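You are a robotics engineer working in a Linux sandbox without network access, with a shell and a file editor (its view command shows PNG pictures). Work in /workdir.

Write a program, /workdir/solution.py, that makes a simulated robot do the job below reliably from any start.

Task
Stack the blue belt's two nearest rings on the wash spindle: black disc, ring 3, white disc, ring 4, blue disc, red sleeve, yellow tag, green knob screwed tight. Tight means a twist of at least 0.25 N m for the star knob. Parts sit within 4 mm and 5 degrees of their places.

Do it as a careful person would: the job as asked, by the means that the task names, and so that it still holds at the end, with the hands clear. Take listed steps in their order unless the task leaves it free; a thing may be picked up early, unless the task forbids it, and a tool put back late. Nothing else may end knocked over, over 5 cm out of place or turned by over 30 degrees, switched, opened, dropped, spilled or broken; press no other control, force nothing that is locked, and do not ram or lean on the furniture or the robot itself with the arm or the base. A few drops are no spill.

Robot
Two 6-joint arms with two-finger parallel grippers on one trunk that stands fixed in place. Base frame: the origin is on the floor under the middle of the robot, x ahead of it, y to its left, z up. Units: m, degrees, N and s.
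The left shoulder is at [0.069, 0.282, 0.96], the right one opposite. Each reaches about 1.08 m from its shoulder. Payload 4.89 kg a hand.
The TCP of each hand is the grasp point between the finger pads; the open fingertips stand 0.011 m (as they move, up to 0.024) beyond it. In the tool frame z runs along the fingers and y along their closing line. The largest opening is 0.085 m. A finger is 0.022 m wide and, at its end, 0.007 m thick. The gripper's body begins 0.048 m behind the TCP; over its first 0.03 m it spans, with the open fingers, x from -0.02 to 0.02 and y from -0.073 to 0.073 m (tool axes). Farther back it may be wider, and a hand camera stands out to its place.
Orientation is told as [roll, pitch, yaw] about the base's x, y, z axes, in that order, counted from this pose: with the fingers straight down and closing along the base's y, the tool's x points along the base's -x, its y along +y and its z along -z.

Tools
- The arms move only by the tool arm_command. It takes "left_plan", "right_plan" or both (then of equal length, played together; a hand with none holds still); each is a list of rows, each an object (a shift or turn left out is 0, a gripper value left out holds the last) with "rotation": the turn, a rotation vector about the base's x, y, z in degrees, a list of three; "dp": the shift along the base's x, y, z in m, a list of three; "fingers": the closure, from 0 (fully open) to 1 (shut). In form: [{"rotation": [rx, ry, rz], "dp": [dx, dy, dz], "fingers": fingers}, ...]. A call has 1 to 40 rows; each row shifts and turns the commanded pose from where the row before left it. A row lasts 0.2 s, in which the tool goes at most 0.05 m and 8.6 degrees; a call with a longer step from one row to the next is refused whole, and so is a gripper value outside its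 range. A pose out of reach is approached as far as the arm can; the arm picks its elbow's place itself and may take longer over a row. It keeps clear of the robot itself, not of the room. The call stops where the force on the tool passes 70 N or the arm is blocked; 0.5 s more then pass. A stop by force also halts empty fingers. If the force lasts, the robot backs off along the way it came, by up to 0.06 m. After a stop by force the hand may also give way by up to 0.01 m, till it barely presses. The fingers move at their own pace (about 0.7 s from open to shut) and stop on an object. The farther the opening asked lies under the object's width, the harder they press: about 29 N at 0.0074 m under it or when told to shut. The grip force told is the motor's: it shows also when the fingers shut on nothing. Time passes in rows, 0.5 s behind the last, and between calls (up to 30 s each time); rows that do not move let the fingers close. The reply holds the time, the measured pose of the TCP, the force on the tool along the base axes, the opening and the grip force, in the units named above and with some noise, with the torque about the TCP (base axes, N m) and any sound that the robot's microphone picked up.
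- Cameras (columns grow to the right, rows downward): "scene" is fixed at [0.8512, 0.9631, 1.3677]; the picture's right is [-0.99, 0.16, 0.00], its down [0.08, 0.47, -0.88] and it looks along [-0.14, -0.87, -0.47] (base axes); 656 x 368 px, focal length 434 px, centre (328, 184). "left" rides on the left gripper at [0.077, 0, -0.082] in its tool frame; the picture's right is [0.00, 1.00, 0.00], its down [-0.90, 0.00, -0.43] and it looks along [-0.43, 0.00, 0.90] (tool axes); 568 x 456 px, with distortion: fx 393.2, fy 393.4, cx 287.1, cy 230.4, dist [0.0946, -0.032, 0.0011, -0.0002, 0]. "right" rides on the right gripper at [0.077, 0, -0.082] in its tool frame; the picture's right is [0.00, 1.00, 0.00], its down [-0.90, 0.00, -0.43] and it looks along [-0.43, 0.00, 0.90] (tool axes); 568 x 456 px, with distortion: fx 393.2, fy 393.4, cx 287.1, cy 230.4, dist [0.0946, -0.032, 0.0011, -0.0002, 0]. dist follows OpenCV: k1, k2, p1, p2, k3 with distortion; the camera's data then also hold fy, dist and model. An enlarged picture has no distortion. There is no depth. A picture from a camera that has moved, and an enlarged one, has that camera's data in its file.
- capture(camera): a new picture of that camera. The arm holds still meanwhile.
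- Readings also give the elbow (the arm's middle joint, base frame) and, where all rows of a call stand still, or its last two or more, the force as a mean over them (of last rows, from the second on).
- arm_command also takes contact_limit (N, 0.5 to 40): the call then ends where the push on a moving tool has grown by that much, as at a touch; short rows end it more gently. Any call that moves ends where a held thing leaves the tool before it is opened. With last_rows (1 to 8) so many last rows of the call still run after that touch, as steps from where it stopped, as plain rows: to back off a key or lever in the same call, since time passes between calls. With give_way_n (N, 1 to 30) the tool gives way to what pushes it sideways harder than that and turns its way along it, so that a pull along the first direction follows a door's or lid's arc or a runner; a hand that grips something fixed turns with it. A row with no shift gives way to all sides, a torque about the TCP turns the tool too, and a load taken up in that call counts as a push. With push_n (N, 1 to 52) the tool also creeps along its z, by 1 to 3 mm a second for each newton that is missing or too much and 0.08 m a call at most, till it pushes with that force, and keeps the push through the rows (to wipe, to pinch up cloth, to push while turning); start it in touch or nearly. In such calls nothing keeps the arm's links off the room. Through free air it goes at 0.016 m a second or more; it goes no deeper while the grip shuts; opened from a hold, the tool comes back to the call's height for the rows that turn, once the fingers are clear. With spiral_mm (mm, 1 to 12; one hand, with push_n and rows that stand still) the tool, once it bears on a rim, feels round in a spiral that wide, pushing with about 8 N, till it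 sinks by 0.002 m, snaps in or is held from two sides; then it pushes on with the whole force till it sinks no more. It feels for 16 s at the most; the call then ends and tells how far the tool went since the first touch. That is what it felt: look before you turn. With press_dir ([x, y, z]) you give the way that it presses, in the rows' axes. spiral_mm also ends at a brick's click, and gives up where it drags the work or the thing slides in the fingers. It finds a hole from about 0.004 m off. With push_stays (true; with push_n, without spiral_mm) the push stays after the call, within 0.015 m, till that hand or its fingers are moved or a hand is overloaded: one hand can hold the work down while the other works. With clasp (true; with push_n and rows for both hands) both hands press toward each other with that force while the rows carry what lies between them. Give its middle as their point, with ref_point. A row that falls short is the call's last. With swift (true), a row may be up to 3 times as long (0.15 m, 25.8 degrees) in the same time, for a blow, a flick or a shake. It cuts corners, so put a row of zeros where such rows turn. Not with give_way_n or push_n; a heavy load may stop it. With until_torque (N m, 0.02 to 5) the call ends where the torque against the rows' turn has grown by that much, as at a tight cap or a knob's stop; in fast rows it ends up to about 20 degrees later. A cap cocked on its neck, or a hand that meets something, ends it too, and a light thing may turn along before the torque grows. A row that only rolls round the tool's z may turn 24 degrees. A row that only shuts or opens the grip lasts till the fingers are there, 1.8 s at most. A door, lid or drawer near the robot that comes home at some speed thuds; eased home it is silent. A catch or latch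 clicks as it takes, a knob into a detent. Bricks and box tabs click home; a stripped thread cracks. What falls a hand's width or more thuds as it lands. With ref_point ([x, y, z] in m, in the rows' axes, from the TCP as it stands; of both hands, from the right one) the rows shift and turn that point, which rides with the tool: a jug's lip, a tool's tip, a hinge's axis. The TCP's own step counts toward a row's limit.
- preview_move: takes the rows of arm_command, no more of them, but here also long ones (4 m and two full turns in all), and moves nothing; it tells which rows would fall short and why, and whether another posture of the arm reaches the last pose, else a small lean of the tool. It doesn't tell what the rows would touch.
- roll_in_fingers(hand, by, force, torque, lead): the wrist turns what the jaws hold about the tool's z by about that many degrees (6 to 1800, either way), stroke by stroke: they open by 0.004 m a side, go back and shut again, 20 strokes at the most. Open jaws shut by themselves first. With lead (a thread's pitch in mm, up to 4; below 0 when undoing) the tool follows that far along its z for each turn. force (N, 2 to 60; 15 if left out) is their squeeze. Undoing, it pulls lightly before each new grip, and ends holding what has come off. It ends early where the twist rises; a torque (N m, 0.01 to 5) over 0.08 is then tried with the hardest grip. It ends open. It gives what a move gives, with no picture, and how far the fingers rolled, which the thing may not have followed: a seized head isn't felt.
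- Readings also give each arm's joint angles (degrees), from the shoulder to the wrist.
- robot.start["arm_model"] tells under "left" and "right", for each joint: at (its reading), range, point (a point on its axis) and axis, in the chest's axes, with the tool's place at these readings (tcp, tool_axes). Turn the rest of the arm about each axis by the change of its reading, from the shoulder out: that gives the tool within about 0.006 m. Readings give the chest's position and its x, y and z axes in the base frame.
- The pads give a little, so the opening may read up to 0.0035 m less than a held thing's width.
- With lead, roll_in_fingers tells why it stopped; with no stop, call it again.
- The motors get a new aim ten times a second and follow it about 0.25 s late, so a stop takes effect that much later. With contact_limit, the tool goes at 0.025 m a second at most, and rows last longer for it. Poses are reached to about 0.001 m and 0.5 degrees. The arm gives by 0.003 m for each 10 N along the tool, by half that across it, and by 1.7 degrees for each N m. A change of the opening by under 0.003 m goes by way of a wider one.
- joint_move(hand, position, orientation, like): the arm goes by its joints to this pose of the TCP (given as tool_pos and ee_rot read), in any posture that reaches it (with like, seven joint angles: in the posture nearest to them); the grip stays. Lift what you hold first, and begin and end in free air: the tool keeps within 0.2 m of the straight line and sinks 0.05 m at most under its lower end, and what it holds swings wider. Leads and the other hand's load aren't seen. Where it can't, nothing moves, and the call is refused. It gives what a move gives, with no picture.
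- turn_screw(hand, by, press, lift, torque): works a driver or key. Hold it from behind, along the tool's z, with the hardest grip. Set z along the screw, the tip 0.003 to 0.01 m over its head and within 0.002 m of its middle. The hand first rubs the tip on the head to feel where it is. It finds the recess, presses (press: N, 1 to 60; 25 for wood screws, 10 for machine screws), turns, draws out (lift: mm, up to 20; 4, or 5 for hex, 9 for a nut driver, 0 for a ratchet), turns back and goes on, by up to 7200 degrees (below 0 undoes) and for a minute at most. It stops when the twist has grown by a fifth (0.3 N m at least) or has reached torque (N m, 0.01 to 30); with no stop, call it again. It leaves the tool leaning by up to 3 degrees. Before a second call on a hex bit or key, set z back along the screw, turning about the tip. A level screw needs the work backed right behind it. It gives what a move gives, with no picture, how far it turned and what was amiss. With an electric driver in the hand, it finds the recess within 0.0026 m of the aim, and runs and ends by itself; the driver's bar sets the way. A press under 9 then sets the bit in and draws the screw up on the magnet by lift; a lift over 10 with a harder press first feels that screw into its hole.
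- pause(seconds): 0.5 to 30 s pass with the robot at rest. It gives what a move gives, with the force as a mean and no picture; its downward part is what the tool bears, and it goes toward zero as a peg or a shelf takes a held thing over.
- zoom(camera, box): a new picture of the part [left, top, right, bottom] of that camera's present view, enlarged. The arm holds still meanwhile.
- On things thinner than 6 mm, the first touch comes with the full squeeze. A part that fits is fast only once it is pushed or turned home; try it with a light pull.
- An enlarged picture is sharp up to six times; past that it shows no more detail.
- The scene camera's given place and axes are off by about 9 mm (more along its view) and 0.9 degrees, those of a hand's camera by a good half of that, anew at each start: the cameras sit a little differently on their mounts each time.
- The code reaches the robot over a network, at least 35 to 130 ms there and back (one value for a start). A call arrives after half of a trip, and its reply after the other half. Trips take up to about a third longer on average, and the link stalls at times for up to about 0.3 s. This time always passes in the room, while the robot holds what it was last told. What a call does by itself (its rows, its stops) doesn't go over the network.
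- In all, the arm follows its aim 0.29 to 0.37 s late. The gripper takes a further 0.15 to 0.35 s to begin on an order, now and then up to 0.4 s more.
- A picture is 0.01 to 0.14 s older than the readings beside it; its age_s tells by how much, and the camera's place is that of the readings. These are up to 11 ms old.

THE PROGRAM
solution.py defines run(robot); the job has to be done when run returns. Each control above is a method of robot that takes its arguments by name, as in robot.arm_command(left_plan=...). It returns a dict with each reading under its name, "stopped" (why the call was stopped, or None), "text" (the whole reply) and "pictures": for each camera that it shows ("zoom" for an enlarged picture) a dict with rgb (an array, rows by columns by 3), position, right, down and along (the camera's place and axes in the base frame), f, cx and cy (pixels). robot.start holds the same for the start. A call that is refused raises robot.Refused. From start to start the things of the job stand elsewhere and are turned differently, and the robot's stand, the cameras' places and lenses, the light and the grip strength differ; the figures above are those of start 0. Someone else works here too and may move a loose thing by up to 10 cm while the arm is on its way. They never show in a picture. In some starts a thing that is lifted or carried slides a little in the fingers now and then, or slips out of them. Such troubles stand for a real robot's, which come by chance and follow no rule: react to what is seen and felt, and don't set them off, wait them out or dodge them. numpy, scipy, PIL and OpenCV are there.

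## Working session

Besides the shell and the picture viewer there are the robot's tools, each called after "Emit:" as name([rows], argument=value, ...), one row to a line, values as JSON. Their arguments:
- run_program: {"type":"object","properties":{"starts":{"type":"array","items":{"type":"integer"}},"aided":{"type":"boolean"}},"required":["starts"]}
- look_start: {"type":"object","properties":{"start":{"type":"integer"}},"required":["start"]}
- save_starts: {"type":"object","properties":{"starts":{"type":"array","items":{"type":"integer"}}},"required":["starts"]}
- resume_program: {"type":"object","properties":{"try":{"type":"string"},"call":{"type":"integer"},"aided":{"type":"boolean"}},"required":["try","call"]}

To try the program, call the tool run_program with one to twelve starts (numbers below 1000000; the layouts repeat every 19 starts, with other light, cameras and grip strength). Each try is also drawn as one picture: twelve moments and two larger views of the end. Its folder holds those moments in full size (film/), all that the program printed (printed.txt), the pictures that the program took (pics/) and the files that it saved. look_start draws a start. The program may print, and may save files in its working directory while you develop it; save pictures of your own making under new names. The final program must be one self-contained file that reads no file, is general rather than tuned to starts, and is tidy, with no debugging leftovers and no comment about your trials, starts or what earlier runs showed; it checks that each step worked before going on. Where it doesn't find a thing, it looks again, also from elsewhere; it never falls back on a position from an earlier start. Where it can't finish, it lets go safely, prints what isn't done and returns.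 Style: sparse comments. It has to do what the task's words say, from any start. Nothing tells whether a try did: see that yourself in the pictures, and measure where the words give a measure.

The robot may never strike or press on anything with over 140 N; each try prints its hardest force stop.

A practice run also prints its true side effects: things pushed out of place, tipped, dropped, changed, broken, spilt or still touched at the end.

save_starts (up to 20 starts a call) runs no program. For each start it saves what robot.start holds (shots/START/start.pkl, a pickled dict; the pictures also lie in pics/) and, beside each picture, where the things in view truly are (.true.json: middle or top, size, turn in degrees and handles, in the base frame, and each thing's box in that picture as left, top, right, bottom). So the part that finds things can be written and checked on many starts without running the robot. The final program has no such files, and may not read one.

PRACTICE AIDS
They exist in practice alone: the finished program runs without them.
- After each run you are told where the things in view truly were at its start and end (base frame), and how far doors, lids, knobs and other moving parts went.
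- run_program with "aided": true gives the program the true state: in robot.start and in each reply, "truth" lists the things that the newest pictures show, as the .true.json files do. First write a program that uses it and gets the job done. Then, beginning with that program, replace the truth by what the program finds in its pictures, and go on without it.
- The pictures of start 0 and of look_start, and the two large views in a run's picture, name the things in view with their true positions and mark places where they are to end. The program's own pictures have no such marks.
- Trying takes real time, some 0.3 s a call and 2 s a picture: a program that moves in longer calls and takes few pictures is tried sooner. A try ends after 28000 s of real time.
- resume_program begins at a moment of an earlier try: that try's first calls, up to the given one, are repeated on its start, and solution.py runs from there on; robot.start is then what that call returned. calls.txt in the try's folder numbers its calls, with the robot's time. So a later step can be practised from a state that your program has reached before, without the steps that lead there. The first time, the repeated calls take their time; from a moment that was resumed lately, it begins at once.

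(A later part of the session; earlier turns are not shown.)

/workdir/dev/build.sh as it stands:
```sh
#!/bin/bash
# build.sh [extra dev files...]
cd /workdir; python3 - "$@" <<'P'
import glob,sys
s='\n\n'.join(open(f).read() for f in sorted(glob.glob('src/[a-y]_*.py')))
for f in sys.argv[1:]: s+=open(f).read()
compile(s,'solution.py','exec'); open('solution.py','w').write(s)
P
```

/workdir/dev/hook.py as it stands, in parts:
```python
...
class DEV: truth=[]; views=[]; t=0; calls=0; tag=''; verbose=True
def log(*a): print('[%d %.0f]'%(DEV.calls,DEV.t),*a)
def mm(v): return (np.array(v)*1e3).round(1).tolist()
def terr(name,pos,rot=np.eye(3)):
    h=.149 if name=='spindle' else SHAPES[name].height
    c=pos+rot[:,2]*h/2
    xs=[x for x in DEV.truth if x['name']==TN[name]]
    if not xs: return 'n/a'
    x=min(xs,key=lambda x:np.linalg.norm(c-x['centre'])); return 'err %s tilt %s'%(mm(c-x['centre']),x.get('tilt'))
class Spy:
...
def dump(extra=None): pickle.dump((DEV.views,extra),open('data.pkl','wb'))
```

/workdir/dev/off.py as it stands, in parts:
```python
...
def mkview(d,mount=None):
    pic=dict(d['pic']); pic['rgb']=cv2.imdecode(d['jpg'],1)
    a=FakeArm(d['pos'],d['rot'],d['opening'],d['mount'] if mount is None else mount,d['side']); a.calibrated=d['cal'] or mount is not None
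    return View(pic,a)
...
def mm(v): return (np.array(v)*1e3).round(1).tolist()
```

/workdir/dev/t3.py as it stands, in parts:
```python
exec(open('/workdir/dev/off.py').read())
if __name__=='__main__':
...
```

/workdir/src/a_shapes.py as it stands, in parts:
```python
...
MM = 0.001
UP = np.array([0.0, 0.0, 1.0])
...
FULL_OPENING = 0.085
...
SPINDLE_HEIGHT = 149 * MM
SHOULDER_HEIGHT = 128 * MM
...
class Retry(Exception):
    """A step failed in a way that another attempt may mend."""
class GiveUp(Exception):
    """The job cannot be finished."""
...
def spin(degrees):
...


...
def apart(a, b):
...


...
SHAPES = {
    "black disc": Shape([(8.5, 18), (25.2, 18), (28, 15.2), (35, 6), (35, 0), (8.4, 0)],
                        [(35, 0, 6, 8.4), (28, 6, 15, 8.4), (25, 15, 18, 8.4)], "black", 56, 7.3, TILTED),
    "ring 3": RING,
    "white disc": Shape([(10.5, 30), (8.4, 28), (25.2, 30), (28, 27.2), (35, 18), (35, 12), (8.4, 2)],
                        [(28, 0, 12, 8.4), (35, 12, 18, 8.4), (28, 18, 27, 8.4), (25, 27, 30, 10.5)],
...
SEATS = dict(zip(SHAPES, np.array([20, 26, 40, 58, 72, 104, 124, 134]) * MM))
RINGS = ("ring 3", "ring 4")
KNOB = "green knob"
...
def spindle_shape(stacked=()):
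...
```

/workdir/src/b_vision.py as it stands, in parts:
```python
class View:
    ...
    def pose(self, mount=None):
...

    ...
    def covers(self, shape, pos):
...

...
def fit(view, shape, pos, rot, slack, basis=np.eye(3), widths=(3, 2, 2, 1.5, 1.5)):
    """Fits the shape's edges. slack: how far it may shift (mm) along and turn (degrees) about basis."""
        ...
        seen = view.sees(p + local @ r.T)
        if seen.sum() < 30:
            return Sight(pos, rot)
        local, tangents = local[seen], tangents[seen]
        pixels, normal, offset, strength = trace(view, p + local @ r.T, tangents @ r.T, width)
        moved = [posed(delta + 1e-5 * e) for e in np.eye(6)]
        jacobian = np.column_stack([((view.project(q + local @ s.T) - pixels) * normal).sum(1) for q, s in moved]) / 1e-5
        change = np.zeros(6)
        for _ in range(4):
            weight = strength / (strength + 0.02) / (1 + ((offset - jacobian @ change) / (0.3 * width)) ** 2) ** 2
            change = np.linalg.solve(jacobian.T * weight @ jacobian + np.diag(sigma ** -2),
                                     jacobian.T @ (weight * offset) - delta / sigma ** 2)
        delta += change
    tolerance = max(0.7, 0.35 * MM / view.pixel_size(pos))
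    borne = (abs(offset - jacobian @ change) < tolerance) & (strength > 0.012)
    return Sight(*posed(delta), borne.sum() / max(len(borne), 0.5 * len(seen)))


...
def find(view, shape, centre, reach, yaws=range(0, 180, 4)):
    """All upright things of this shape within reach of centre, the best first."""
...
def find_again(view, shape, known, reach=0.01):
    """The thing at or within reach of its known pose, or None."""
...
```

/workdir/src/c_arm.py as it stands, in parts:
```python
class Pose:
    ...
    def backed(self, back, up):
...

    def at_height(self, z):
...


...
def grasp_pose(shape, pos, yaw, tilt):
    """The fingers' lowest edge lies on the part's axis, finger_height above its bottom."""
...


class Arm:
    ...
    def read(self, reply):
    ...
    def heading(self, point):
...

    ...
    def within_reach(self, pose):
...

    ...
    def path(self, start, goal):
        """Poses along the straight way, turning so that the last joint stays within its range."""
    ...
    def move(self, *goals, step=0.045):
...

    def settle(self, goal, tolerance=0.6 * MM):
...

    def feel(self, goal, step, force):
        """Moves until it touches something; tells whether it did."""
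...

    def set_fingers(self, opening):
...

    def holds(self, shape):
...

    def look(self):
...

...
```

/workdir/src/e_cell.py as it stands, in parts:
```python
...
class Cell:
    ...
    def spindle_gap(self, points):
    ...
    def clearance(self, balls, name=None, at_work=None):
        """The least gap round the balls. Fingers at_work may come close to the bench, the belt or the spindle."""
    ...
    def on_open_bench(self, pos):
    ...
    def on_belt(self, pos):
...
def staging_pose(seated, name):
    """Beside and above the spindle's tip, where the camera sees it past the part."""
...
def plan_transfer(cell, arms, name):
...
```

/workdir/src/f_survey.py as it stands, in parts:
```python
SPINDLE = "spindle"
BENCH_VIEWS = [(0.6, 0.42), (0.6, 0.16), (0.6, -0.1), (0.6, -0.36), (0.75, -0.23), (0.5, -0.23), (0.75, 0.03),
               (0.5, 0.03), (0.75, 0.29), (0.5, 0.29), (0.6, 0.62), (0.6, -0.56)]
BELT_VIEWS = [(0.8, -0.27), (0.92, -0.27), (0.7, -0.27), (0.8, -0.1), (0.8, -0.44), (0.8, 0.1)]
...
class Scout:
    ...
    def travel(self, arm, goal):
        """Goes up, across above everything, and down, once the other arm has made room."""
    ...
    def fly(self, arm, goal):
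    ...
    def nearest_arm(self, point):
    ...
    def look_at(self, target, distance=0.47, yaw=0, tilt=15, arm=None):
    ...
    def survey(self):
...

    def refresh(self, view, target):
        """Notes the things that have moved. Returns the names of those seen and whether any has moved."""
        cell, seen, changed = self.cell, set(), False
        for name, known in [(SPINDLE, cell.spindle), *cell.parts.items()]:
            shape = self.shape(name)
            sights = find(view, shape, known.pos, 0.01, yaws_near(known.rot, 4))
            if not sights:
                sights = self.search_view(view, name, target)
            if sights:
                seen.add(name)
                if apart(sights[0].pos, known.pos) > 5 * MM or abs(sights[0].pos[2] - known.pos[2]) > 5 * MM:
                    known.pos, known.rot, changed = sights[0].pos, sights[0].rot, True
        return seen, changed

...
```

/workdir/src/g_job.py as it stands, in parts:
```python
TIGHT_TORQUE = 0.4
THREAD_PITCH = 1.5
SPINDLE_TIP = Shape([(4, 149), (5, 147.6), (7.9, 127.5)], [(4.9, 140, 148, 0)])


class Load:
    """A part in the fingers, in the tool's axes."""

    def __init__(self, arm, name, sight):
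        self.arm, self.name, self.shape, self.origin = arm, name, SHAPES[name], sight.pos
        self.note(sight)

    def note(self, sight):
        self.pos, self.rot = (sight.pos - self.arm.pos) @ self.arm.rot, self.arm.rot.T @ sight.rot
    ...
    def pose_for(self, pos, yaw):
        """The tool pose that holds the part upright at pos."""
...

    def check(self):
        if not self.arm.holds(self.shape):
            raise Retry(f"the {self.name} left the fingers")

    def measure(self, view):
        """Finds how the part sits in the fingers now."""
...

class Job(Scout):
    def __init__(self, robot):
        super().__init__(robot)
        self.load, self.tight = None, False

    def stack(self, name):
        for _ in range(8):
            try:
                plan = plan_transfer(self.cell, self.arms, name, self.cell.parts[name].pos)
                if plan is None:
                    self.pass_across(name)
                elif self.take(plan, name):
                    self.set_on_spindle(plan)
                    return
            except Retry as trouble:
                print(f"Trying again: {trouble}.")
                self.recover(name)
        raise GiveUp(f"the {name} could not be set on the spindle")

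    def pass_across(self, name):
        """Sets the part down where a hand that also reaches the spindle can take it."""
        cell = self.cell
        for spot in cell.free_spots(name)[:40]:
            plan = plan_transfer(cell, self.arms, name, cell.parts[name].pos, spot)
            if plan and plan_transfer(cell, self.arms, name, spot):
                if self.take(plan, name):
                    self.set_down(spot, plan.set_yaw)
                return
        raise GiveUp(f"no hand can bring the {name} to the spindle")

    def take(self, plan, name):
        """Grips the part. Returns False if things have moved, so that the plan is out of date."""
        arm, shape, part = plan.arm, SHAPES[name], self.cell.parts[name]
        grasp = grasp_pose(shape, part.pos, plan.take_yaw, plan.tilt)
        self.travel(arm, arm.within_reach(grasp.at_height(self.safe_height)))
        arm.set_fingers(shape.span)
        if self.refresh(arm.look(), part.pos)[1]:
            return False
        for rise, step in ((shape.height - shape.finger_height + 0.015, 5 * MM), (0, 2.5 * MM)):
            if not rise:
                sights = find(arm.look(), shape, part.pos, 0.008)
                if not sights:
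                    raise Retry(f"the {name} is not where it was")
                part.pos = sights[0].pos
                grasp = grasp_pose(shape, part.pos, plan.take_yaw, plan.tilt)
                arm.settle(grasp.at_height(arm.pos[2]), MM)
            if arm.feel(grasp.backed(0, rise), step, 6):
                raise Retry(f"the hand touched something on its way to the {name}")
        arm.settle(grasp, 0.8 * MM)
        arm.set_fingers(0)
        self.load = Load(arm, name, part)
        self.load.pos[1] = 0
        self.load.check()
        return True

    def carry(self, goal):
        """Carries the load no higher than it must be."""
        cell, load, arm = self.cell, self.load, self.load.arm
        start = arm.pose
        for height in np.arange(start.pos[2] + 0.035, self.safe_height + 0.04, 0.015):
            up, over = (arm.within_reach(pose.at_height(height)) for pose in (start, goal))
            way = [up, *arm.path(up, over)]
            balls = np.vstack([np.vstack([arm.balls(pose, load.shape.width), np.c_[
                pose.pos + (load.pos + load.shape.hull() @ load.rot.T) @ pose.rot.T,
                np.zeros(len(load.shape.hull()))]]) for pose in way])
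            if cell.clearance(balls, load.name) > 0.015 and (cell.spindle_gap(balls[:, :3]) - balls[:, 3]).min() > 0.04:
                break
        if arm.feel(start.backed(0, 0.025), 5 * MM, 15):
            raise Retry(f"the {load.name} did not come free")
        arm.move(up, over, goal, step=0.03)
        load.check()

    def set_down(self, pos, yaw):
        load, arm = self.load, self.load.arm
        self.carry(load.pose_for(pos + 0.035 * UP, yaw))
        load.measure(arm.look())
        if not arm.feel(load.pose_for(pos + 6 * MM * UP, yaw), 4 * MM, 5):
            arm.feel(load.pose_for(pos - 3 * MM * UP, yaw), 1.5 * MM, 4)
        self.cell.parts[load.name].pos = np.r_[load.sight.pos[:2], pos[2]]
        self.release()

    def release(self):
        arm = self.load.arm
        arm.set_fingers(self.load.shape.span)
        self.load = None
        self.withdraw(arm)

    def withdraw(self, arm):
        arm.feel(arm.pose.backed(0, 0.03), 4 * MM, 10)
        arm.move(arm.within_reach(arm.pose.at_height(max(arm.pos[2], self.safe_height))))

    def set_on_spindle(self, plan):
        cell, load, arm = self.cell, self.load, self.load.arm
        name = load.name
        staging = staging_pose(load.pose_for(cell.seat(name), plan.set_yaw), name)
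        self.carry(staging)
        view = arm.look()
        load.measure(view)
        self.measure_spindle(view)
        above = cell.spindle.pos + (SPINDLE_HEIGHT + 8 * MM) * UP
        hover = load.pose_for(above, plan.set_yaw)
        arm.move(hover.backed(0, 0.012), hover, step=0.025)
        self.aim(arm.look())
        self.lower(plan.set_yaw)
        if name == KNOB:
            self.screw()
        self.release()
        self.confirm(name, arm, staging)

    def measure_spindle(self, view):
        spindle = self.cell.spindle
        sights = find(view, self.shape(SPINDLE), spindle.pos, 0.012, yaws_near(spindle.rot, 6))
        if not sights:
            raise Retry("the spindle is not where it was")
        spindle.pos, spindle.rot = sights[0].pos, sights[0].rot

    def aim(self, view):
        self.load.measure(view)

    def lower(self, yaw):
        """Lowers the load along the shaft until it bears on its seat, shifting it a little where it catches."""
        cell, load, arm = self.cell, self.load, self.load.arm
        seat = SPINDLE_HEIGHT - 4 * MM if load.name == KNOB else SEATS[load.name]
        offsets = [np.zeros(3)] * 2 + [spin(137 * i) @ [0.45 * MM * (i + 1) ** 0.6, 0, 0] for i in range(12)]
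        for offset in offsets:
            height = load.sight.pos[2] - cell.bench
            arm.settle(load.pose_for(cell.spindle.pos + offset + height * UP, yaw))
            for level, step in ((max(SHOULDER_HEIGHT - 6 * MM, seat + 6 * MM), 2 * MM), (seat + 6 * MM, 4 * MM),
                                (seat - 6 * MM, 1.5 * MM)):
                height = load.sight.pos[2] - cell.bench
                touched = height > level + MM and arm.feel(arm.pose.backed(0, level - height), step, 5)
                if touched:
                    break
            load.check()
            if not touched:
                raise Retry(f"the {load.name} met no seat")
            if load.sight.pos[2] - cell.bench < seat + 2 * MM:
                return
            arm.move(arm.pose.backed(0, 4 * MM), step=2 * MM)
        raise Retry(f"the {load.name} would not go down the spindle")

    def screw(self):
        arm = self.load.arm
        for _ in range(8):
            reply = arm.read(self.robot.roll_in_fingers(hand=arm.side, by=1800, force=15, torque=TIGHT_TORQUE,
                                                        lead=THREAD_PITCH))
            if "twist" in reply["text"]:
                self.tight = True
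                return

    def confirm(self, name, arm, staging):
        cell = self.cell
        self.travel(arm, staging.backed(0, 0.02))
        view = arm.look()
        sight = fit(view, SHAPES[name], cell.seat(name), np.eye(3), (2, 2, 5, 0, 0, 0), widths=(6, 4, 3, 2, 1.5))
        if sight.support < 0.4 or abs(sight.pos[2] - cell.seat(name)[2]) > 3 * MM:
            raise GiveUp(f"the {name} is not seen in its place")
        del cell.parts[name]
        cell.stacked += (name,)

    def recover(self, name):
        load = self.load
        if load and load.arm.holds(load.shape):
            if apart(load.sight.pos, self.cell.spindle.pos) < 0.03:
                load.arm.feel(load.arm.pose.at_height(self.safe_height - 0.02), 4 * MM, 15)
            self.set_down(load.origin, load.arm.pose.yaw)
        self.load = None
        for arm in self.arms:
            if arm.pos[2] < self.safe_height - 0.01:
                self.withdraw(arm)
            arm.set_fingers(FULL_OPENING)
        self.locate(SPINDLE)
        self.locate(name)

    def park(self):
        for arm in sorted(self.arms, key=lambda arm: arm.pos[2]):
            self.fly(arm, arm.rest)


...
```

```bash
cd /workdir; python3 - <<'E'
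s=open('src/f_survey.py').read()
s=s[:s.index('    def refresh(')]+'''    def refresh(self, view, target, wanted):
        """Notes the things that have moved. Tells whether the wanted one is seen and whether any has moved."""
        seen, moved = False, False
        for name, known in [(SPINDLE, self.cell.spindle), *self.cell.parts.items()]:
            reach = np.inf if name == wanted else 0.13
            sight = self.search_view(view, name, known, target, reach)
            if sight and np.linalg.norm(sight.pos - known.pos) > 5 * MM:
                known.pos, known.rot, moved = sight.pos, sight.rot, True
            seen |= bool(sight) and name == wanted
        return seen, moved

    def search_view(self, view, name, known, target, reach):
        cell, shape = self.cell, self.shape(name)
        sight = find_again(view, shape, known)
        if sight or apart(known.pos, target) > reach + 0.25:
            return sight
        sights = [sight for sight in find(view, shape, np.r_[target[:2], cell.bench], 0.22)
                  if cell.on_open_bench(sight.pos)]
        if name in RINGS:
            sights += [sight for sight in find(view, shape, np.r_[target[:2], cell.belt.pos[2]], 0.22)
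                       if cell.on_belt(sight.pos) and (sight.pos - known.pos) @ cell.belt.rot[:, 0] < 0.12]
        others = [part.pos for other, part in cell.parts.items() if other != name and SHAPES[other] is shape]
        others += [] if name == SPINDLE else [cell.spindle.pos]
        return next((sight for sight in sights if sight.support * view.covers(shape, sight.pos) > 0.5
                     and apart(sight.pos, known.pos) < reach and all(apart(sight.pos, pos) > 0.04 for pos in others)), None)

    def locate(self, name, near=None):
        """Looks for a thing round where it was last seen, then all over the bench."""
        cell = self.cell
        last = (cell.spindle if name == SPINDLE else cell.parts[name]).pos
        views = [(spot, 0.4, self.nearest_arm(spot).heading(spot) + swing) for swing in (0, 70, -70)
                 for spot in (near, last) if spot is not None]
        views += [(np.array([x, y, cell.bench]), 0.47, 0) for x, y in BENCH_VIEWS + BELT_VIEWS[:2]]
        for target, distance, yaw in views:
            if self.refresh(self.look_at(target, distance, yaw), target, name)[0]:
                return
        raise GiveUp(f"the {name} was not found again")
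'''
open('src/f_survey.py','w').write(s)

s=open('src/g_job.py').read()
load=s[s.index('class Load:'):s.index('class Job(')]
open('src/g_job.py','w').write('''TIGHT_TORQUE = 0.4
THREAD_PITCH = 1.5


'''+load+'''class Job(Scout):
    def __init__(self, robot):
        super().__init__(robot)
        self.load, self.tight = None, False

    def stack(self, name):
        troubled = False
        for _ in range(12):
            try:
                if troubled:
                    self.recover(name)
                    troubled = False
                if name not in self.cell.stacked:
                    self.transfer(name)
                if name in self.cell.stacked:
                    return
            except Retry as trouble:
                print(f"Trying again: {trouble}.")
                troubled = True
        raise GiveUp(f"the {name} could not be set on the spindle")

    def transfer(self, name):
        plan = plan_transfer(self.cell, self.arms, name)
        if not self.take(plan, name):
            return
        if plan.relay is None:
            self.set_on_spindle(plan.set_yaw)
        else:
            self.set_down(plan.relay, plan.set_yaw)

    def take(self, plan, name):
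        """Grips the part. Returns False if things have moved, so that the plan is out of date."""
        arm, shape, part = plan.arm, SHAPES[name], self.cell.parts[name]
        grasp = grasp_pose(shape, part.pos, plan.take_yaw, plan.tilt)
        self.travel(arm, arm.within_reach(grasp.at_height(self.safe_height)))
        arm.set_fingers(shape.span)
        seen, moved = self.refresh(arm.look(), part.pos, name)
        if moved:
            return False
        if not seen:
            raise Retry(f"the {name} is not where it was")
        if arm.feel(grasp.backed(0, shape.height - shape.finger_height + 0.015), 5 * MM, 6):
            raise Retry(f"the hand touched something on its way to the {name}")
        sight = find_again(arm.look(), shape, part)
        if not sight:
            raise Retry(f"the {name} is not where it was")
        part.pos = sight.pos
        grasp = grasp_pose(shape, part.pos, plan.take_yaw, plan.tilt)
        arm.settle(grasp.at_height(arm.pos[2]), MM)
        if arm.feel(grasp, 2.5 * MM, 6):
            raise Retry(f"the hand touched something beside the {name}")
        arm.settle(grasp, 0.8 * MM)
        arm.set_fingers(0)
        self.load = Load(arm, name, part)
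        self.load.pos[1] = 0
        self.load.check()
        return True

    def carry(self, goal):
        """Carries the load no higher than it must be."""
        cell, load, arm = self.cell, self.load, self.load.arm
        start = arm.pose
        for height in np.arange(start.pos[2] + 0.035, max(self.safe_height, start.pos[2]) + 0.04, 0.015):
            up, over = (arm.within_reach(pose.at_height(height)) for pose in (start, goal))
            balls = np.vstack([load.balls(pose) for pose in (up, *arm.path(up, over))])
            if cell.clearance(balls, load.name) > 0.015 and (cell.spindle_gap(balls[:, :3]) - balls[:, 3]).min() > 0.04:
                break
        if arm.feel(start.backed(0, 0.025), 5 * MM, 15):
            raise Retry(f"the {load.name} did not come free")
        load.check()
        arm.move(up, over, goal, step=0.03)
        load.check()

    def set_down(self, pos, yaw):
        load, arm = self.load, self.load.arm
        self.carry(load.pose_for(pos + 0.035 * UP, yaw))
        load.measure(arm.look())
        if not arm.feel(load.pose_for(pos + 6 * MM * UP, yaw), 4 * MM, 5):
            arm.feel(load.pose_for(pos - 5 * MM * UP, yaw), 1.5 * MM, 4)
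        self.cell.parts[load.name].pos = np.r_[load.sight.pos[:2], pos[2]]
        self.release()

    def release(self):
        arm = self.load.arm
        arm.set_fingers(self.load.shape.span)
        self.load = None
        self.withdraw(arm)

    def withdraw(self, arm):
        """Rises by feel until the hand is above the machinery."""
        if arm.feel(arm.pose.at_height(max(arm.pos[2] + 0.025, self.cell.bench + 0.12)), 5 * MM, 15):
            raise Retry(f"the {arm.side} hand is caught")
        arm.move(arm.within_reach(arm.pose.at_height(max(arm.pos[2], self.safe_height))))

    def set_on_spindle(self, yaw):
        cell, load, arm = self.cell, self.load, self.load.arm
        name = load.name
        staging = staging_pose(load.pose_for(cell.seat(name), yaw), name)
        self.carry(staging)
        view = arm.look()
        load.measure(view)
        self.measure_spindle(view)
        hover = load.pose_for(cell.spindle.pos + (SPINDLE_HEIGHT + 8 * MM) * UP, yaw)
        arm.move(hover.backed(0, 0.012), hover, step=0.025)
        load.measure(arm.look())
        self.lower(yaw)
        if name == KNOB:
            self.screw()
        self.release()
        arm.move(staging.backed(0, 0.02).at_height(arm.pos[2]), staging.backed(0, 0.02))
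        if not self.is_seated(name, arm.look()):
            raise Retry(f"the {name} is not seen in its place")

    def measure_spindle(self, view):
        sight = find_again(view, self.shape(SPINDLE), self.cell.spindle)
        if not sight:
            raise Retry("the spindle is not where it was")
        self.cell.spindle = sight

    def lower(self, yaw):
        """Lowers the load along the shaft until it bears on its seat, shifting it a little where it catches."""
        cell, load, arm = self.cell, self.load, self.load.arm
        seat = SPINDLE_HEIGHT - 4 * MM if load.name == KNOB else SEATS[load.name]
        offsets = [np.zeros(3)] * 2 + [spin(137 * i) @ [0.45 * MM * (i + 1) ** 0.6, 0, 0] for i in range(10)]
        for attempt, offset in enumerate(offsets):
            arm.settle(load.pose_for(np.r_[(cell.spindle.pos + offset)[:2], load.sight.pos[2]], yaw))
            force = 4 if load.name == KNOB else min(10 + 3 * attempt, 16)
            for level, step, limit in ((max(SHOULDER_HEIGHT - 6 * MM, seat + 6 * MM), 2 * MM, force),
                                       (seat + 6 * MM, 4 * MM, force + 4), (seat - 6 * MM, 1.5 * MM, force)):
                drop = load.sight.pos[2] - cell.bench - level
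                if drop > MM and arm.feel(arm.pose.backed(0, -drop), step, limit):
                    break
            else:
                raise Retry(f"the {load.name} met no seat")
            load.check()
            if load.sight.pos[2] - cell.bench > seat + 2 * MM:
                load.measure(arm.look())
            if load.sight.pos[2] - cell.bench < seat + 2 * MM:
                return
            arm.move(arm.pose.backed(0, 4 * MM), step=2 * MM)
        raise Retry(f"the {load.name} would not go down the spindle")

    def see_on_spindle(self, name, view, rises=(0,)):
        """How far the part lies above its seat, or None if it is not seen there."""
        seat = self.cell.seat(name)
        sight = max((fit(view, SHAPES[name], seat + rise * UP, np.eye(3), (1, 1, 5, 0, 0, 0), widths=(6, 4, 3, 2, 1.5))
                     for rise in rises), key=lambda s: s.support)
        return sight.pos[2] - seat[2] if sight.support > 0.4 else None

    def screw(self):
        """Turns the knob down until it is tight, checking by sight that it follows the thread."""
        load, arm = self.load, self.load.arm
        rise = load.sight.pos[2] - self.cell.seat(KNOB)[2]
        grip_height = arm.pos[2] - rise
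        for _ in range(6):
            reply = arm.read(self.robot.roll_in_fingers(hand=arm.side, by=1440, force=15, torque=TIGHT_TORQUE,
                                                        lead=THREAD_PITCH))
            resisted = "torque" in (reply["stopped"] or "")
            rise = self.see_on_spindle(KNOB, arm.look(), np.arange(0, 13, 3) * MM)
            if rise is None or resisted:
                break
            arm.move(arm.pose.at_height(grip_height + rise), step=2 * MM)
        self.tight = resisted and (rise is None or rise < 2.5 * MM)
        if not self.tight:
            arm.read(self.robot.roll_in_fingers(hand=arm.side, by=-1080, force=25, lead=-THREAD_PITCH))
            raise Retry("the knob did not run down its thread")

    def is_seated(self, name, view):
        rise = self.see_on_spindle(name, view)
        if rise is None or abs(rise) > 3 * MM or (name == KNOB and not self.tight):
            return False
        del self.cell.parts[name]
        self.cell.stacked += (name,)
        return True

    def let_go(self):
        """Puts back what is still held and lifts the open hands."""
        load = self.load
        if load and load.arm.holds(load.shape):
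            if apart(load.sight.pos, self.cell.spindle.pos) < 0.03:
                load.arm.feel(load.arm.pose.at_height(self.safe_height - 0.02), 4 * MM, 20)
            self.set_down(load.origin, load.arm.pose.yaw)
        self.load = None
        for arm in self.arms:
            if arm.pos[2] < self.safe_height - 0.01:
                self.withdraw(arm)
            arm.set_fingers(FULL_OPENING)

    def recover(self, name):
        cell, load = self.cell, self.load
        lost_at = np.r_[load.sight.pos[:2], cell.bench] if load and not load.arm.holds(load.shape) else None
        self.let_go()
        self.locate(SPINDLE)
        arm = self.nearest_arm(cell.spindle.pos)
        view = self.look_at(cell.seat(name), 0.25, arm.heading(cell.spindle.pos) + 150, 55)
        if not self.is_seated(name, view):
            self.locate(name, lost_at)

    def park(self):
        for arm in sorted(self.arms, key=lambda arm: arm.pos[2]):
            self.fly(arm, arm.rest)


def run(robot):
    job = Job(robot)
    try:
        job.survey()
        for name in SHAPES:
            job.stack(name)
    except (GiveUp, Retry, robot.Refused) as trouble:
        print(f"Stopped: {trouble}.")
    for step in (job.let_go, job.park):
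        try:
            step()
        except (Retry, robot.Refused) as trouble:
            print(f"While clearing the hands: {trouble}.")
    missing = [name for name in SHAPES if name not in job.cell.stacked]
    print(f"Not done: {', '.join(missing)}." if missing else "All parts are stacked and the knob is tight.")
''')
s=open('src/g_job.py').read()
s=s.replace('''    def check(self):''','''    def balls(self, pose):
        hull = pose.pos + (self.pos + self.shape.hull() @ self.rot.T) @ pose.rot.T
        return np.vstack([self.arm.balls(pose, self.shape.width), np.c_[hull, np.zeros(len(hull))]])

    def check(self):''')
open('src/g_job.py','w').write(s)
E
grep -n "viewpoint" src/*.py
```

```text
src/c_arm.py:16:def viewpoint(target, distance, yaw, tilt):
src/f_survey.py:38:        self.travel(arm, arm.within_reach(viewpoint(target, distance, yaw, tilt)))
```

```bash
cd /workdir; python3 - <<'E'
def sub(f,a,b):
    s=open(f).read(); assert s.count(a)==1,(f,a,s.count(a)); open(f,'w').write(s.replace(a,b))
sub('src/g_job.py','''        arm = self.nearest_arm(cell.spindle.pos)
        view = self.look_at(cell.seat(name), 0.25, arm.heading(cell.spindle.pos) + 150, 55)
        if not self.is_seated(name, view):
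            self.locate(name, lost_at)
''','''        if not self.is_seated(name, self.look_at(cell.seat(name), 0.33, 0, -12)):
            self.locate(name, lost_at)
''')
sub('src/g_job.py','''            arm.read(self.robot.roll_in_fingers(hand=arm.side, by=-1080, force=25, lead=-THREAD_PITCH))
            raise''','''            for _ in range(4):
                arm.read(self.robot.roll_in_fingers(hand=arm.side, by=-1440, force=25, lead=-THREAD_PITCH))
                if arm.holds(load.shape):
                    break
            raise''')
E
cat > /tmp/q.py <<'E'
exec(open('/workdir/dev/off.py').read())
V,ex=load('011'); names=list(SHAPES); P,R=ex['spindle']
for d in V:
    if d['tag'].startswith('confirm'):
        n=d['tag'][8:]; k=names.index(n); v=mkview(d); out=[]
        for m in names[k:k+2]:
            seat=P+UP*SEATS[m]
            s=fit(v,SHAPES[m],seat,np.eye(3),(1,1,5,0,0,0),widths=(6,4,3,2,1.5)); out.append('%s %.2f %s'%(m,s.support,mm(s.pos-seat)))
        s=fit(v,spindle_shape(tuple(names[:k])),P,R,(5,5,.3,0,0,3),widths=(5,3,2,2,1.5,1.5))
        print(out,'old-stack support %.2f'%s.support)
E
python3 /tmp/q.py
```

```text
['black disc 0.59 [0.3, -0.2, -1.4]', 'ring 3 0.17 [0.5, -0.3, 2.9]'] old-stack support 0.66
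['ring 3 0.74 [1.1, 0.7, -3.8]', 'white disc 0.23 [0.2, 0.3, -0.2]'] old-stack support 0.64
['white disc 0.58 [0.7, -0.2, -0.5]', 'ring 4 0.35 [-0.0, 0.2, -2.8]'] old-stack support 0.55
['ring 4 0.65 [0.2, -0.8, -1.4]', 'blue disc 0.37 [-0.1, -1.0, -1.0]'] old-stack support 0.57
['blue disc 0.59 [1.1, -0.5, -0.1]', 'red sleeve 0.20 [-0.6, 0.0, 0.1]'] old-stack support 0.46
['red sleeve 0.61 [1.0, 0.1, 0.8]', 'yellow tag 0.20 [0.0, 0.0, -2.1]'] old-stack support 0.58
['yellow tag 0.80 [0.3, 0.2, -0.1]', 'green knob 0.11 [0.6, -0.0, -1.2]'] old-stack support 0.50
['green knob 0.66 [0.5, 0.1, 0.4]'] old-stack support 0.58
```

```bash
cd /workdir; df -h /workdir | tail -1; du -sh runs/011_start0; python3 - <<'E'
def sub(f,a,b):
    s=open(f).read(); assert s.count(a)==1,(f,a,s.count(a)); open(f,'w').write(s.replace(a,b))
sub('src/g_job.py','if sight.support > 0.4 else None','if sight.support > 0.45 else None')
sub('src/g_job.py','if rise is None or abs(rise) > 3 * MM or','if rise is None or not -7 * MM < rise < 3 * MM or')
sub('dev/hook.py',"def log(*a): print('[%d %.0f]'%(DEV.calls,DEV.t),*a)","""_print=print
def log(*a):
    with open('log.txt','a') as f: _print('[%d %.0f]'%(DEV.calls,DEV.t),*a,file=f)
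def print(*a):
    log('>>',*a); _print(DEV.calls,' '.join(map(str,a))[:110])""")
sub('dev/hook.py',"            return r\n        return g","            if k=='roll_in_fingers': log('  roll',kw,r['stopped'],[x for x in r['text'].split('\\n') if not x.startswith(('left_','right_','chest','time'))],[r[kw['hand']+q] for q in('_tool_pos','_opening','_force')])\n            return r\n        return g")
E
cat > dev/x2.py <<'E'

def wrap(cls,name,before=None,after=None):
    f=getattr(cls,name)
    def g(s,*a,**k):
        if before: before(s,*a,**k)
        r=f(s,*a,**k)
        if after: after(s,r,*a,**k)
        return r
    setattr(cls,name,g)
def tag(t): DEV.tag=t
wrap(Job,'take',lambda s,p,n:(tag('take '+n),log('TAKE',n,p.arm.side,p.tilt,p.take_yaw,p.set_yaw,'relay',p.relay)),lambda s,r,p,n:log('  took',r,terr(n,s.cell.parts[n].pos),p.arm.opening,p.arm.force.tolist()))
wrap(Job,'set_on_spindle',lambda s,p:tag('stage '+s.load.name))
wrap(Job,'set_down',lambda s,p,y:(tag('down '+s.load.name),log('SET DOWN',p.round(3))))
wrap(Job,'release',None,lambda s,r:tag('confirm '+DEV.tag.split(' ',1)[1]))
wrap(Job,'screw',lambda s:tag('screw green knob'))
wrap(Job,'see_on_spindle',None,lambda s,r,n,*a:log('  on spindle',n,None if r is None else round(r*1e3,1),'sup %.2f'%DEV.sup,terr(n,s.cell.seat(n))))
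wrap(Job,'recover',lambda s,n:tag('recover '+n))
wrap(Job,'measure_spindle',None,lambda s,r,v:(log('  spindle %.2f'%s.cell.spindle.support,mm(s.cell.spindle.pos),terr('spindle',s.cell.spindle.pos)),tag('hover '+s.load.name)))
wrap(Load,'measure',lambda s,v:setattr(s,'_p',s.pos),lambda s,r,v:log('  load sup %.2f'%r.support,'shift',mm((s.pos-s._p)@s.arm.rot.T@s.arm.pose.level),'y %.1f'%(s.pos[1]*1e3),'tilt %.1f'%s.pose_for(np.zeros(3),0).tilt,terr(s.name,r.pos,r.rot)))
_fit=fit
def fit(*a,**k):
    r=_fit(*a,**k); DEV.sup=r.support; return r
def _feel(s,r,goal,step,force):
    j=DEV.job
    if r and j.load: p=j.load.sight.pos; log('  touch h %.1f'%((p[2]-j.cell.bench)*1e3),'off',mm((p-j.cell.spindle.pos)[:2]),'F',s.force.tolist(),'lim',force)
    elif r: log('  touch empty',s.pos,s.force)
wrap(Arm,'feel',None,_feel)
wrap(Job,'__init__',None,lambda s,r,rb:setattr(DEV,'job',s))
wrap(Scout,'in_numbered_order',lambda s,r:tag('digit'),lambda s,r,rs:log('rings',[mm(x.pos) for x in r],'belt',mm(s.cell.belt.pos)))
def _before(s,*a): DEV.was={n:p.pos for n,p in [('spindle',s.cell.spindle),*s.cell.parts.items()]}
wrap(Scout,'refresh',_before,lambda s,r,*a:r[1] and log('  MOVED',{n:(mm(p.pos-DEV.was[n]),terr(n,p.pos)) for n,p in [('spindle',s.cell.spindle),*s.cell.parts.items()] if p.pos is not DEV.was[n]}))
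_run=run
def run(robot):
    try: _run(Spy(robot))
    finally:
        c=DEV.job.cell; dump(dict(belt=c.belt and c.belt.pos,bench=c.bench,spindle=c.spindle and (c.spindle.pos,c.spindle.rot)))
E
dev/build.sh dev/hook.py dev/x2.py; python3 -m pyflakes solution.py 2>&1 | head
```

```text
/dev/vda        252G  1.8G   80G   3% /
66M	runs/011_start0
python3.13: No module named pyflakes
```

Emit:
run_program(starts=[18,3,10,13], aided=true)

```text
start 18: the program ran to its end; ended at 452 s after 229 calls; force stops 0; side effects: ring is still touched; picture: runs/012_start18/film.png
truly, at the start (base frame, m): wash spindle middle [0.803, -0.171, 0.874], turned 142.0 degrees; black disc middle [0.621, -0.096, 0.809], turned 29.0 degrees; white disc middle [0.697, 0.016, 0.815], turned 53.0 degrees; blue disc middle [0.67, 0.161, 0.816], turned -119.0 degrees; red sleeve middle [0.543, 0.159, 0.81], turned 141.0 degrees; yellow lot tag middle [0.552, 0.092, 0.805], turned 94.0 degrees; steel ring middle [0.826, -0.336, 0.893], turned -41.0 degrees; steel ring middle [1.026, -0.328, 0.893], turned -57.0 degrees; star knob middle [0.637, 0.307, 0.811], turned 113.0 degrees; steel ring middle [0.809, 0.243, 0.818], turned -90.0 degrees; bench scale tare button middle [0.774, 0.365, 0.819], slid to -0.0 (shut 0.0, open 0.002)
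truly, at the end (base frame, m): wash spindle middle [0.803, -0.171, 0.874], turned 142.0 degrees; black disc middle [0.803, -0.17, 0.829], turned 20.0 degrees; white disc middle [0.803, -0.17, 0.855], turned 32.0 degrees; blue disc middle [0.67, 0.161, 0.816], turned -119.0 degrees; red sleeve middle [0.543, 0.159, 0.81], turned 141.0 degrees; yellow lot tag middle [0.552, 0.092, 0.805], turned 94.0 degrees; steel ring middle [0.803, -0.169, 0.839], turned 4.0 degrees; steel ring middle [0.362, -0.621, 1.181], turned 78.0 degrees; star knob middle [0.637, 0.307, 0.811], turned 113.0 degrees
truly, parts that move: bench scale tare button slides from 0 (shut) to 2 (open) mm: -0 at the start, -0 to -0 on the way, -0 at the end; gauge block drawer slides from 0 (shut) to 360 (open) mm: 0 at the start, 0 to 0 on the way, 0 at the end; demagnetiser pulse button slides from 0 (shut) to 4 (open) mm: -0 at the start, -0 to -0 on the way, -0 at the end; gauge platen slides from 0 (shut) to 55 (open) mm: -0 at the start, -0 to -0 on the way, -0 at the end; ramp roller turns from 0 (shut) to 360 (open) degrees: 0 at the start, 0 to 0 on the way, 0 at the end; ramp roller turns from 0 (shut) to 360 (open) degrees: 0 at the start, 0 to 0 on the way, 0 at the end; ramp roller turns from 0 (shut) to 360 (open) degrees: 0 at the start, 0 to 0 on the way, 0 at the end; ramp roller turns from 0 (shut) to 360 (open) degrees: 0 at the start, 0 to 0 on the way, 0 at the end
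202 Trying again: the ring 4 met no seat.
205 Trying again: the right hand did not arrive.
207 Trying again: the right hand did not arrive.
209 Trying again: the right hand did not arrive.
211 Trying again: the right hand did not arrive.
213 Trying again: the right hand did not arrive.
215 Trying again: the right hand did not arrive.
217 Trying again: the right hand did not arrive.
219 Trying again: the right hand did not arrive.
221 Trying again: the right hand did not arrive.
223 Trying again: the right hand did not arrive.
225 Trying again: the right hand did not arrive.
225 Stopped: the ring 4 could not be set on the spindle.
227 While clearing the hands: the right hand did not arrive.
229 Not done: ring 4, blue disc, red sleeve, yellow tag, green knob.

start 3: the program ran to its end; ended at 873 s after 325 calls; force stops 0; side effects: none; picture: runs/012_start3/film.png
truly, at the start (base frame, m): wash spindle middle [0.829, -0.049, 0.874], turned 131.0 degrees; black disc middle [0.555, 0.174, 0.809], turned -145.0 degrees; white disc middle [0.615, 0.049, 0.815], turned 161.0 degrees; blue disc middle [0.744, 0.213, 0.816], turned -75.0 degrees; red sleeve middle [0.752, 0.387, 0.81], turned 59.0 degrees; yellow lot tag middle [0.75, 0.121, 0.805], turned 148.0 degrees; steel ring middle [0.9, -0.207, 0.893], turned -17.0 degrees; steel ring middle [0.995, -0.211, 0.893], turned -65.0 degrees; star knob middle [0.643, 0.3, 0.811], turned -81.0 degrees; bench scale tare button middle [0.824, 0.465, 0.819], slid to -0.0 (shut 0.0, open 0.002); steel ring middle [0.859, 0.343, 0.818], turned -90.0 degrees; gauge block drawer middle [0.703, 0.43, 0.687], slid to 0.0 (shut 0.0, open 0.36)
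truly, at the end (base frame, m): wash spindle middle [0.829, -0.049, 0.874], turned 131.0 degrees; white disc middle [0.828, -0.049, 0.855], turned 146.0 degrees; blue disc middle [0.828, -0.049, 0.888], turned -105.0 degrees; red sleeve middle [0.828, -0.049, 0.914], turned 24.0 degrees; yellow lot tag middle [0.829, -0.048, 0.929], turned 138.0 degrees; steel ring middle [0.829, -0.048, 0.839], turned -7.0 degrees; steel ring middle [0.827, -0.05, 0.871], turned -50.0 degrees; star knob middle [0.829, -0.049, 0.945], turned -146.0 degrees
truly, parts that move: bench scale tare button slides from 0 (shut) to 2 (open) mm: -0 at the start, -0 to -0 on the way, -0 at the end; gauge block drawer slides from 0 (shut) to 360 (open) mm: 0 at the start, 0 to 0 on the way, 0 at the end; height gauge zero button slides from 0 (shut) to 4 (open) mm: -0 at the start, -0 to -0 on the way, -0 at the end; gauge platen slides from 0 (shut) to 55 (open) mm: -0 at the start, -0 to -0 on the way, -0 at the end; demagnetiser switch turns from 0 (shut) to 60 (open) degrees: 0 at the start, 0 to 0 on the way, 0 at the end
176 Trying again: the blue disc met no seat.
325 All parts are stacked and the knob is tight.

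start 10: the program ran to its end; ended at 1021 s after 386 calls; force stops 0; side effects: none; picture: runs/012_start10/film.png
truly, at the start (base frame, m): wash spindle middle [0.663, -0.411, 0.874], turned 102.0 degrees; black disc middle [0.737, -0.085, 0.809], turned -1.0 degrees; white disc middle [0.609, 0.202, 0.815], turned -18.0 degrees; blue disc middle [0.709, 0.126, 0.816], turned -90.0 degrees; red sleeve middle [0.524, 0.174, 0.81], turned -141.0 degrees; yellow lot tag middle [0.577, 0.061, 0.805], turned 16.0 degrees; steel ring middle [0.84, -0.305, 0.893], turned -15.0 degrees; steel ring middle [0.987, -0.286, 0.893], turned -145.0 degrees; star knob middle [0.559, -0.11, 0.811], turned 35.0 degrees; steel ring middle [0.809, 0.243, 0.818], turned -90.0 degrees; parts tray middle [0.855, 0.15, 0.809], turned -90.0 degrees
truly, at the end (base frame, m): wash spindle middle [0.663, -0.411, 0.874], turned 102.0 degrees; black disc middle [0.663, -0.411, 0.829], turned -27.0 degrees; white disc middle [0.663, -0.411, 0.855], turned -73.0 degrees; blue disc middle [0.663, -0.411, 0.888], turned -170.0 degrees; red sleeve middle [0.663, -0.411, 0.914], turned 169.0 degrees; yellow lot tag middle [0.663, -0.412, 0.929], turned -29.0 degrees; steel ring middle [0.663, -0.412, 0.839], turned -30.0 degrees; steel ring middle [0.662, -0.41, 0.871], turned -155.0 degrees; star knob middle [0.663, -0.411, 0.945], turned -89.0 degrees
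truly, parts that move: bench scale tare button slides from 0 (shut) to 2 (open) mm: -0 at the start, -0 to -0 on the way, -0 at the end; gauge block drawer slides from 0 (shut) to 360 (open) mm: 0 at the start, 0 to 0 on the way, 0 at the end; demagnetiser pulse button slides from 0 (shut) to 4 (open) mm: -0 at the start, -0 to -0 on the way, -0 at the end
110 Trying again: the white disc is not where it was.
170 Trying again: the ring 4 is not seen in its place.
192 Trying again: the spindle is not where it was.
298 Trying again: the spindle is not where it was.
328 Trying again: the spindle is not where it was.
386 All parts are stacked and the knob is tight.

start 13: the program ran to its end; ended at 970 s after 405 calls; force stops 0; side effects: none; picture: runs/012_start13/film.png
truly, at the start (base frame, m): wash spindle middle [0.534, -0.158, 0.874], turned 56.0 degrees; black disc middle [0.436, 0.043, 0.809], turned 42.0 degrees; white disc middle [0.55, 0.037, 0.815], turned -36.0 degrees; blue disc middle [0.605, 0.195, 0.816], turned -99.0 degrees; red sleeve middle [0.528, 0.215, 0.81], turned 176.0 degrees; yellow lot tag middle [0.453, 0.226, 0.805], turned -66.0 degrees; steel ring middle [0.759, -0.299, 0.893], turned 10.0 degrees; steel ring middle [0.882, -0.31, 0.893], turned 112.0 degrees; star knob middle [0.462, 0.334, 0.811], turned 40.0 degrees; steel ring middle [0.709, 0.243, 0.818], turned -90.0 degrees; bench scale tare button middle [0.674, 0.365, 0.819], slid to -0.0 (shut 0.0, open 0.002); parts tray middle [0.755, 0.15, 0.809], turned -90.0 degrees; steel ring middle [0.802, 0.15, 0.818], turned -22.0 degrees; steel ring middle [0.802, 0.243, 0.818], turned -39.0 degrees
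truly, at the end (base frame, m): wash spindle middle [0.537, -0.164, 0.874], turned 56.0 degrees; black disc middle [0.537, -0.164, 0.829], turned 18.0 degrees; white disc middle [0.537, -0.163, 0.855], turned -51.0 degrees; blue disc middle [0.537, -0.164, 0.888], turned -144.0 degrees; red sleeve middle [0.537, -0.164, 0.914], turned 89.0 degrees; yellow lot tag middle [0.537, -0.164, 0.929], turned -151.0 degrees; steel ring middle [0.538, -0.164, 0.839], turned 30.0 degrees; steel ring middle [0.536, -0.164, 0.871], turned 122.0 degrees; star knob middle [0.537, -0.164, 0.945], turned 54.0 degrees
truly, parts that move: bench scale tare button slides from 0 (shut) to 2 (open) mm: -0 at the start, -0 to -0 on the way, -0 at the end; gauge block drawer slides from 0 (shut) to 360 (open) mm: 0 at the start, 0 to 0 on the way, 0 at the end; demagnetiser pulse button slides from 0 (shut) to 4 (open) mm: -0 at the start, -0 to -0 on the way, -0 at the end
199 Trying again: the red sleeve met no seat.
325 Trying again: the yellow tag would not go down the spindle.
405 All parts are stacked and the knob is tight.
```

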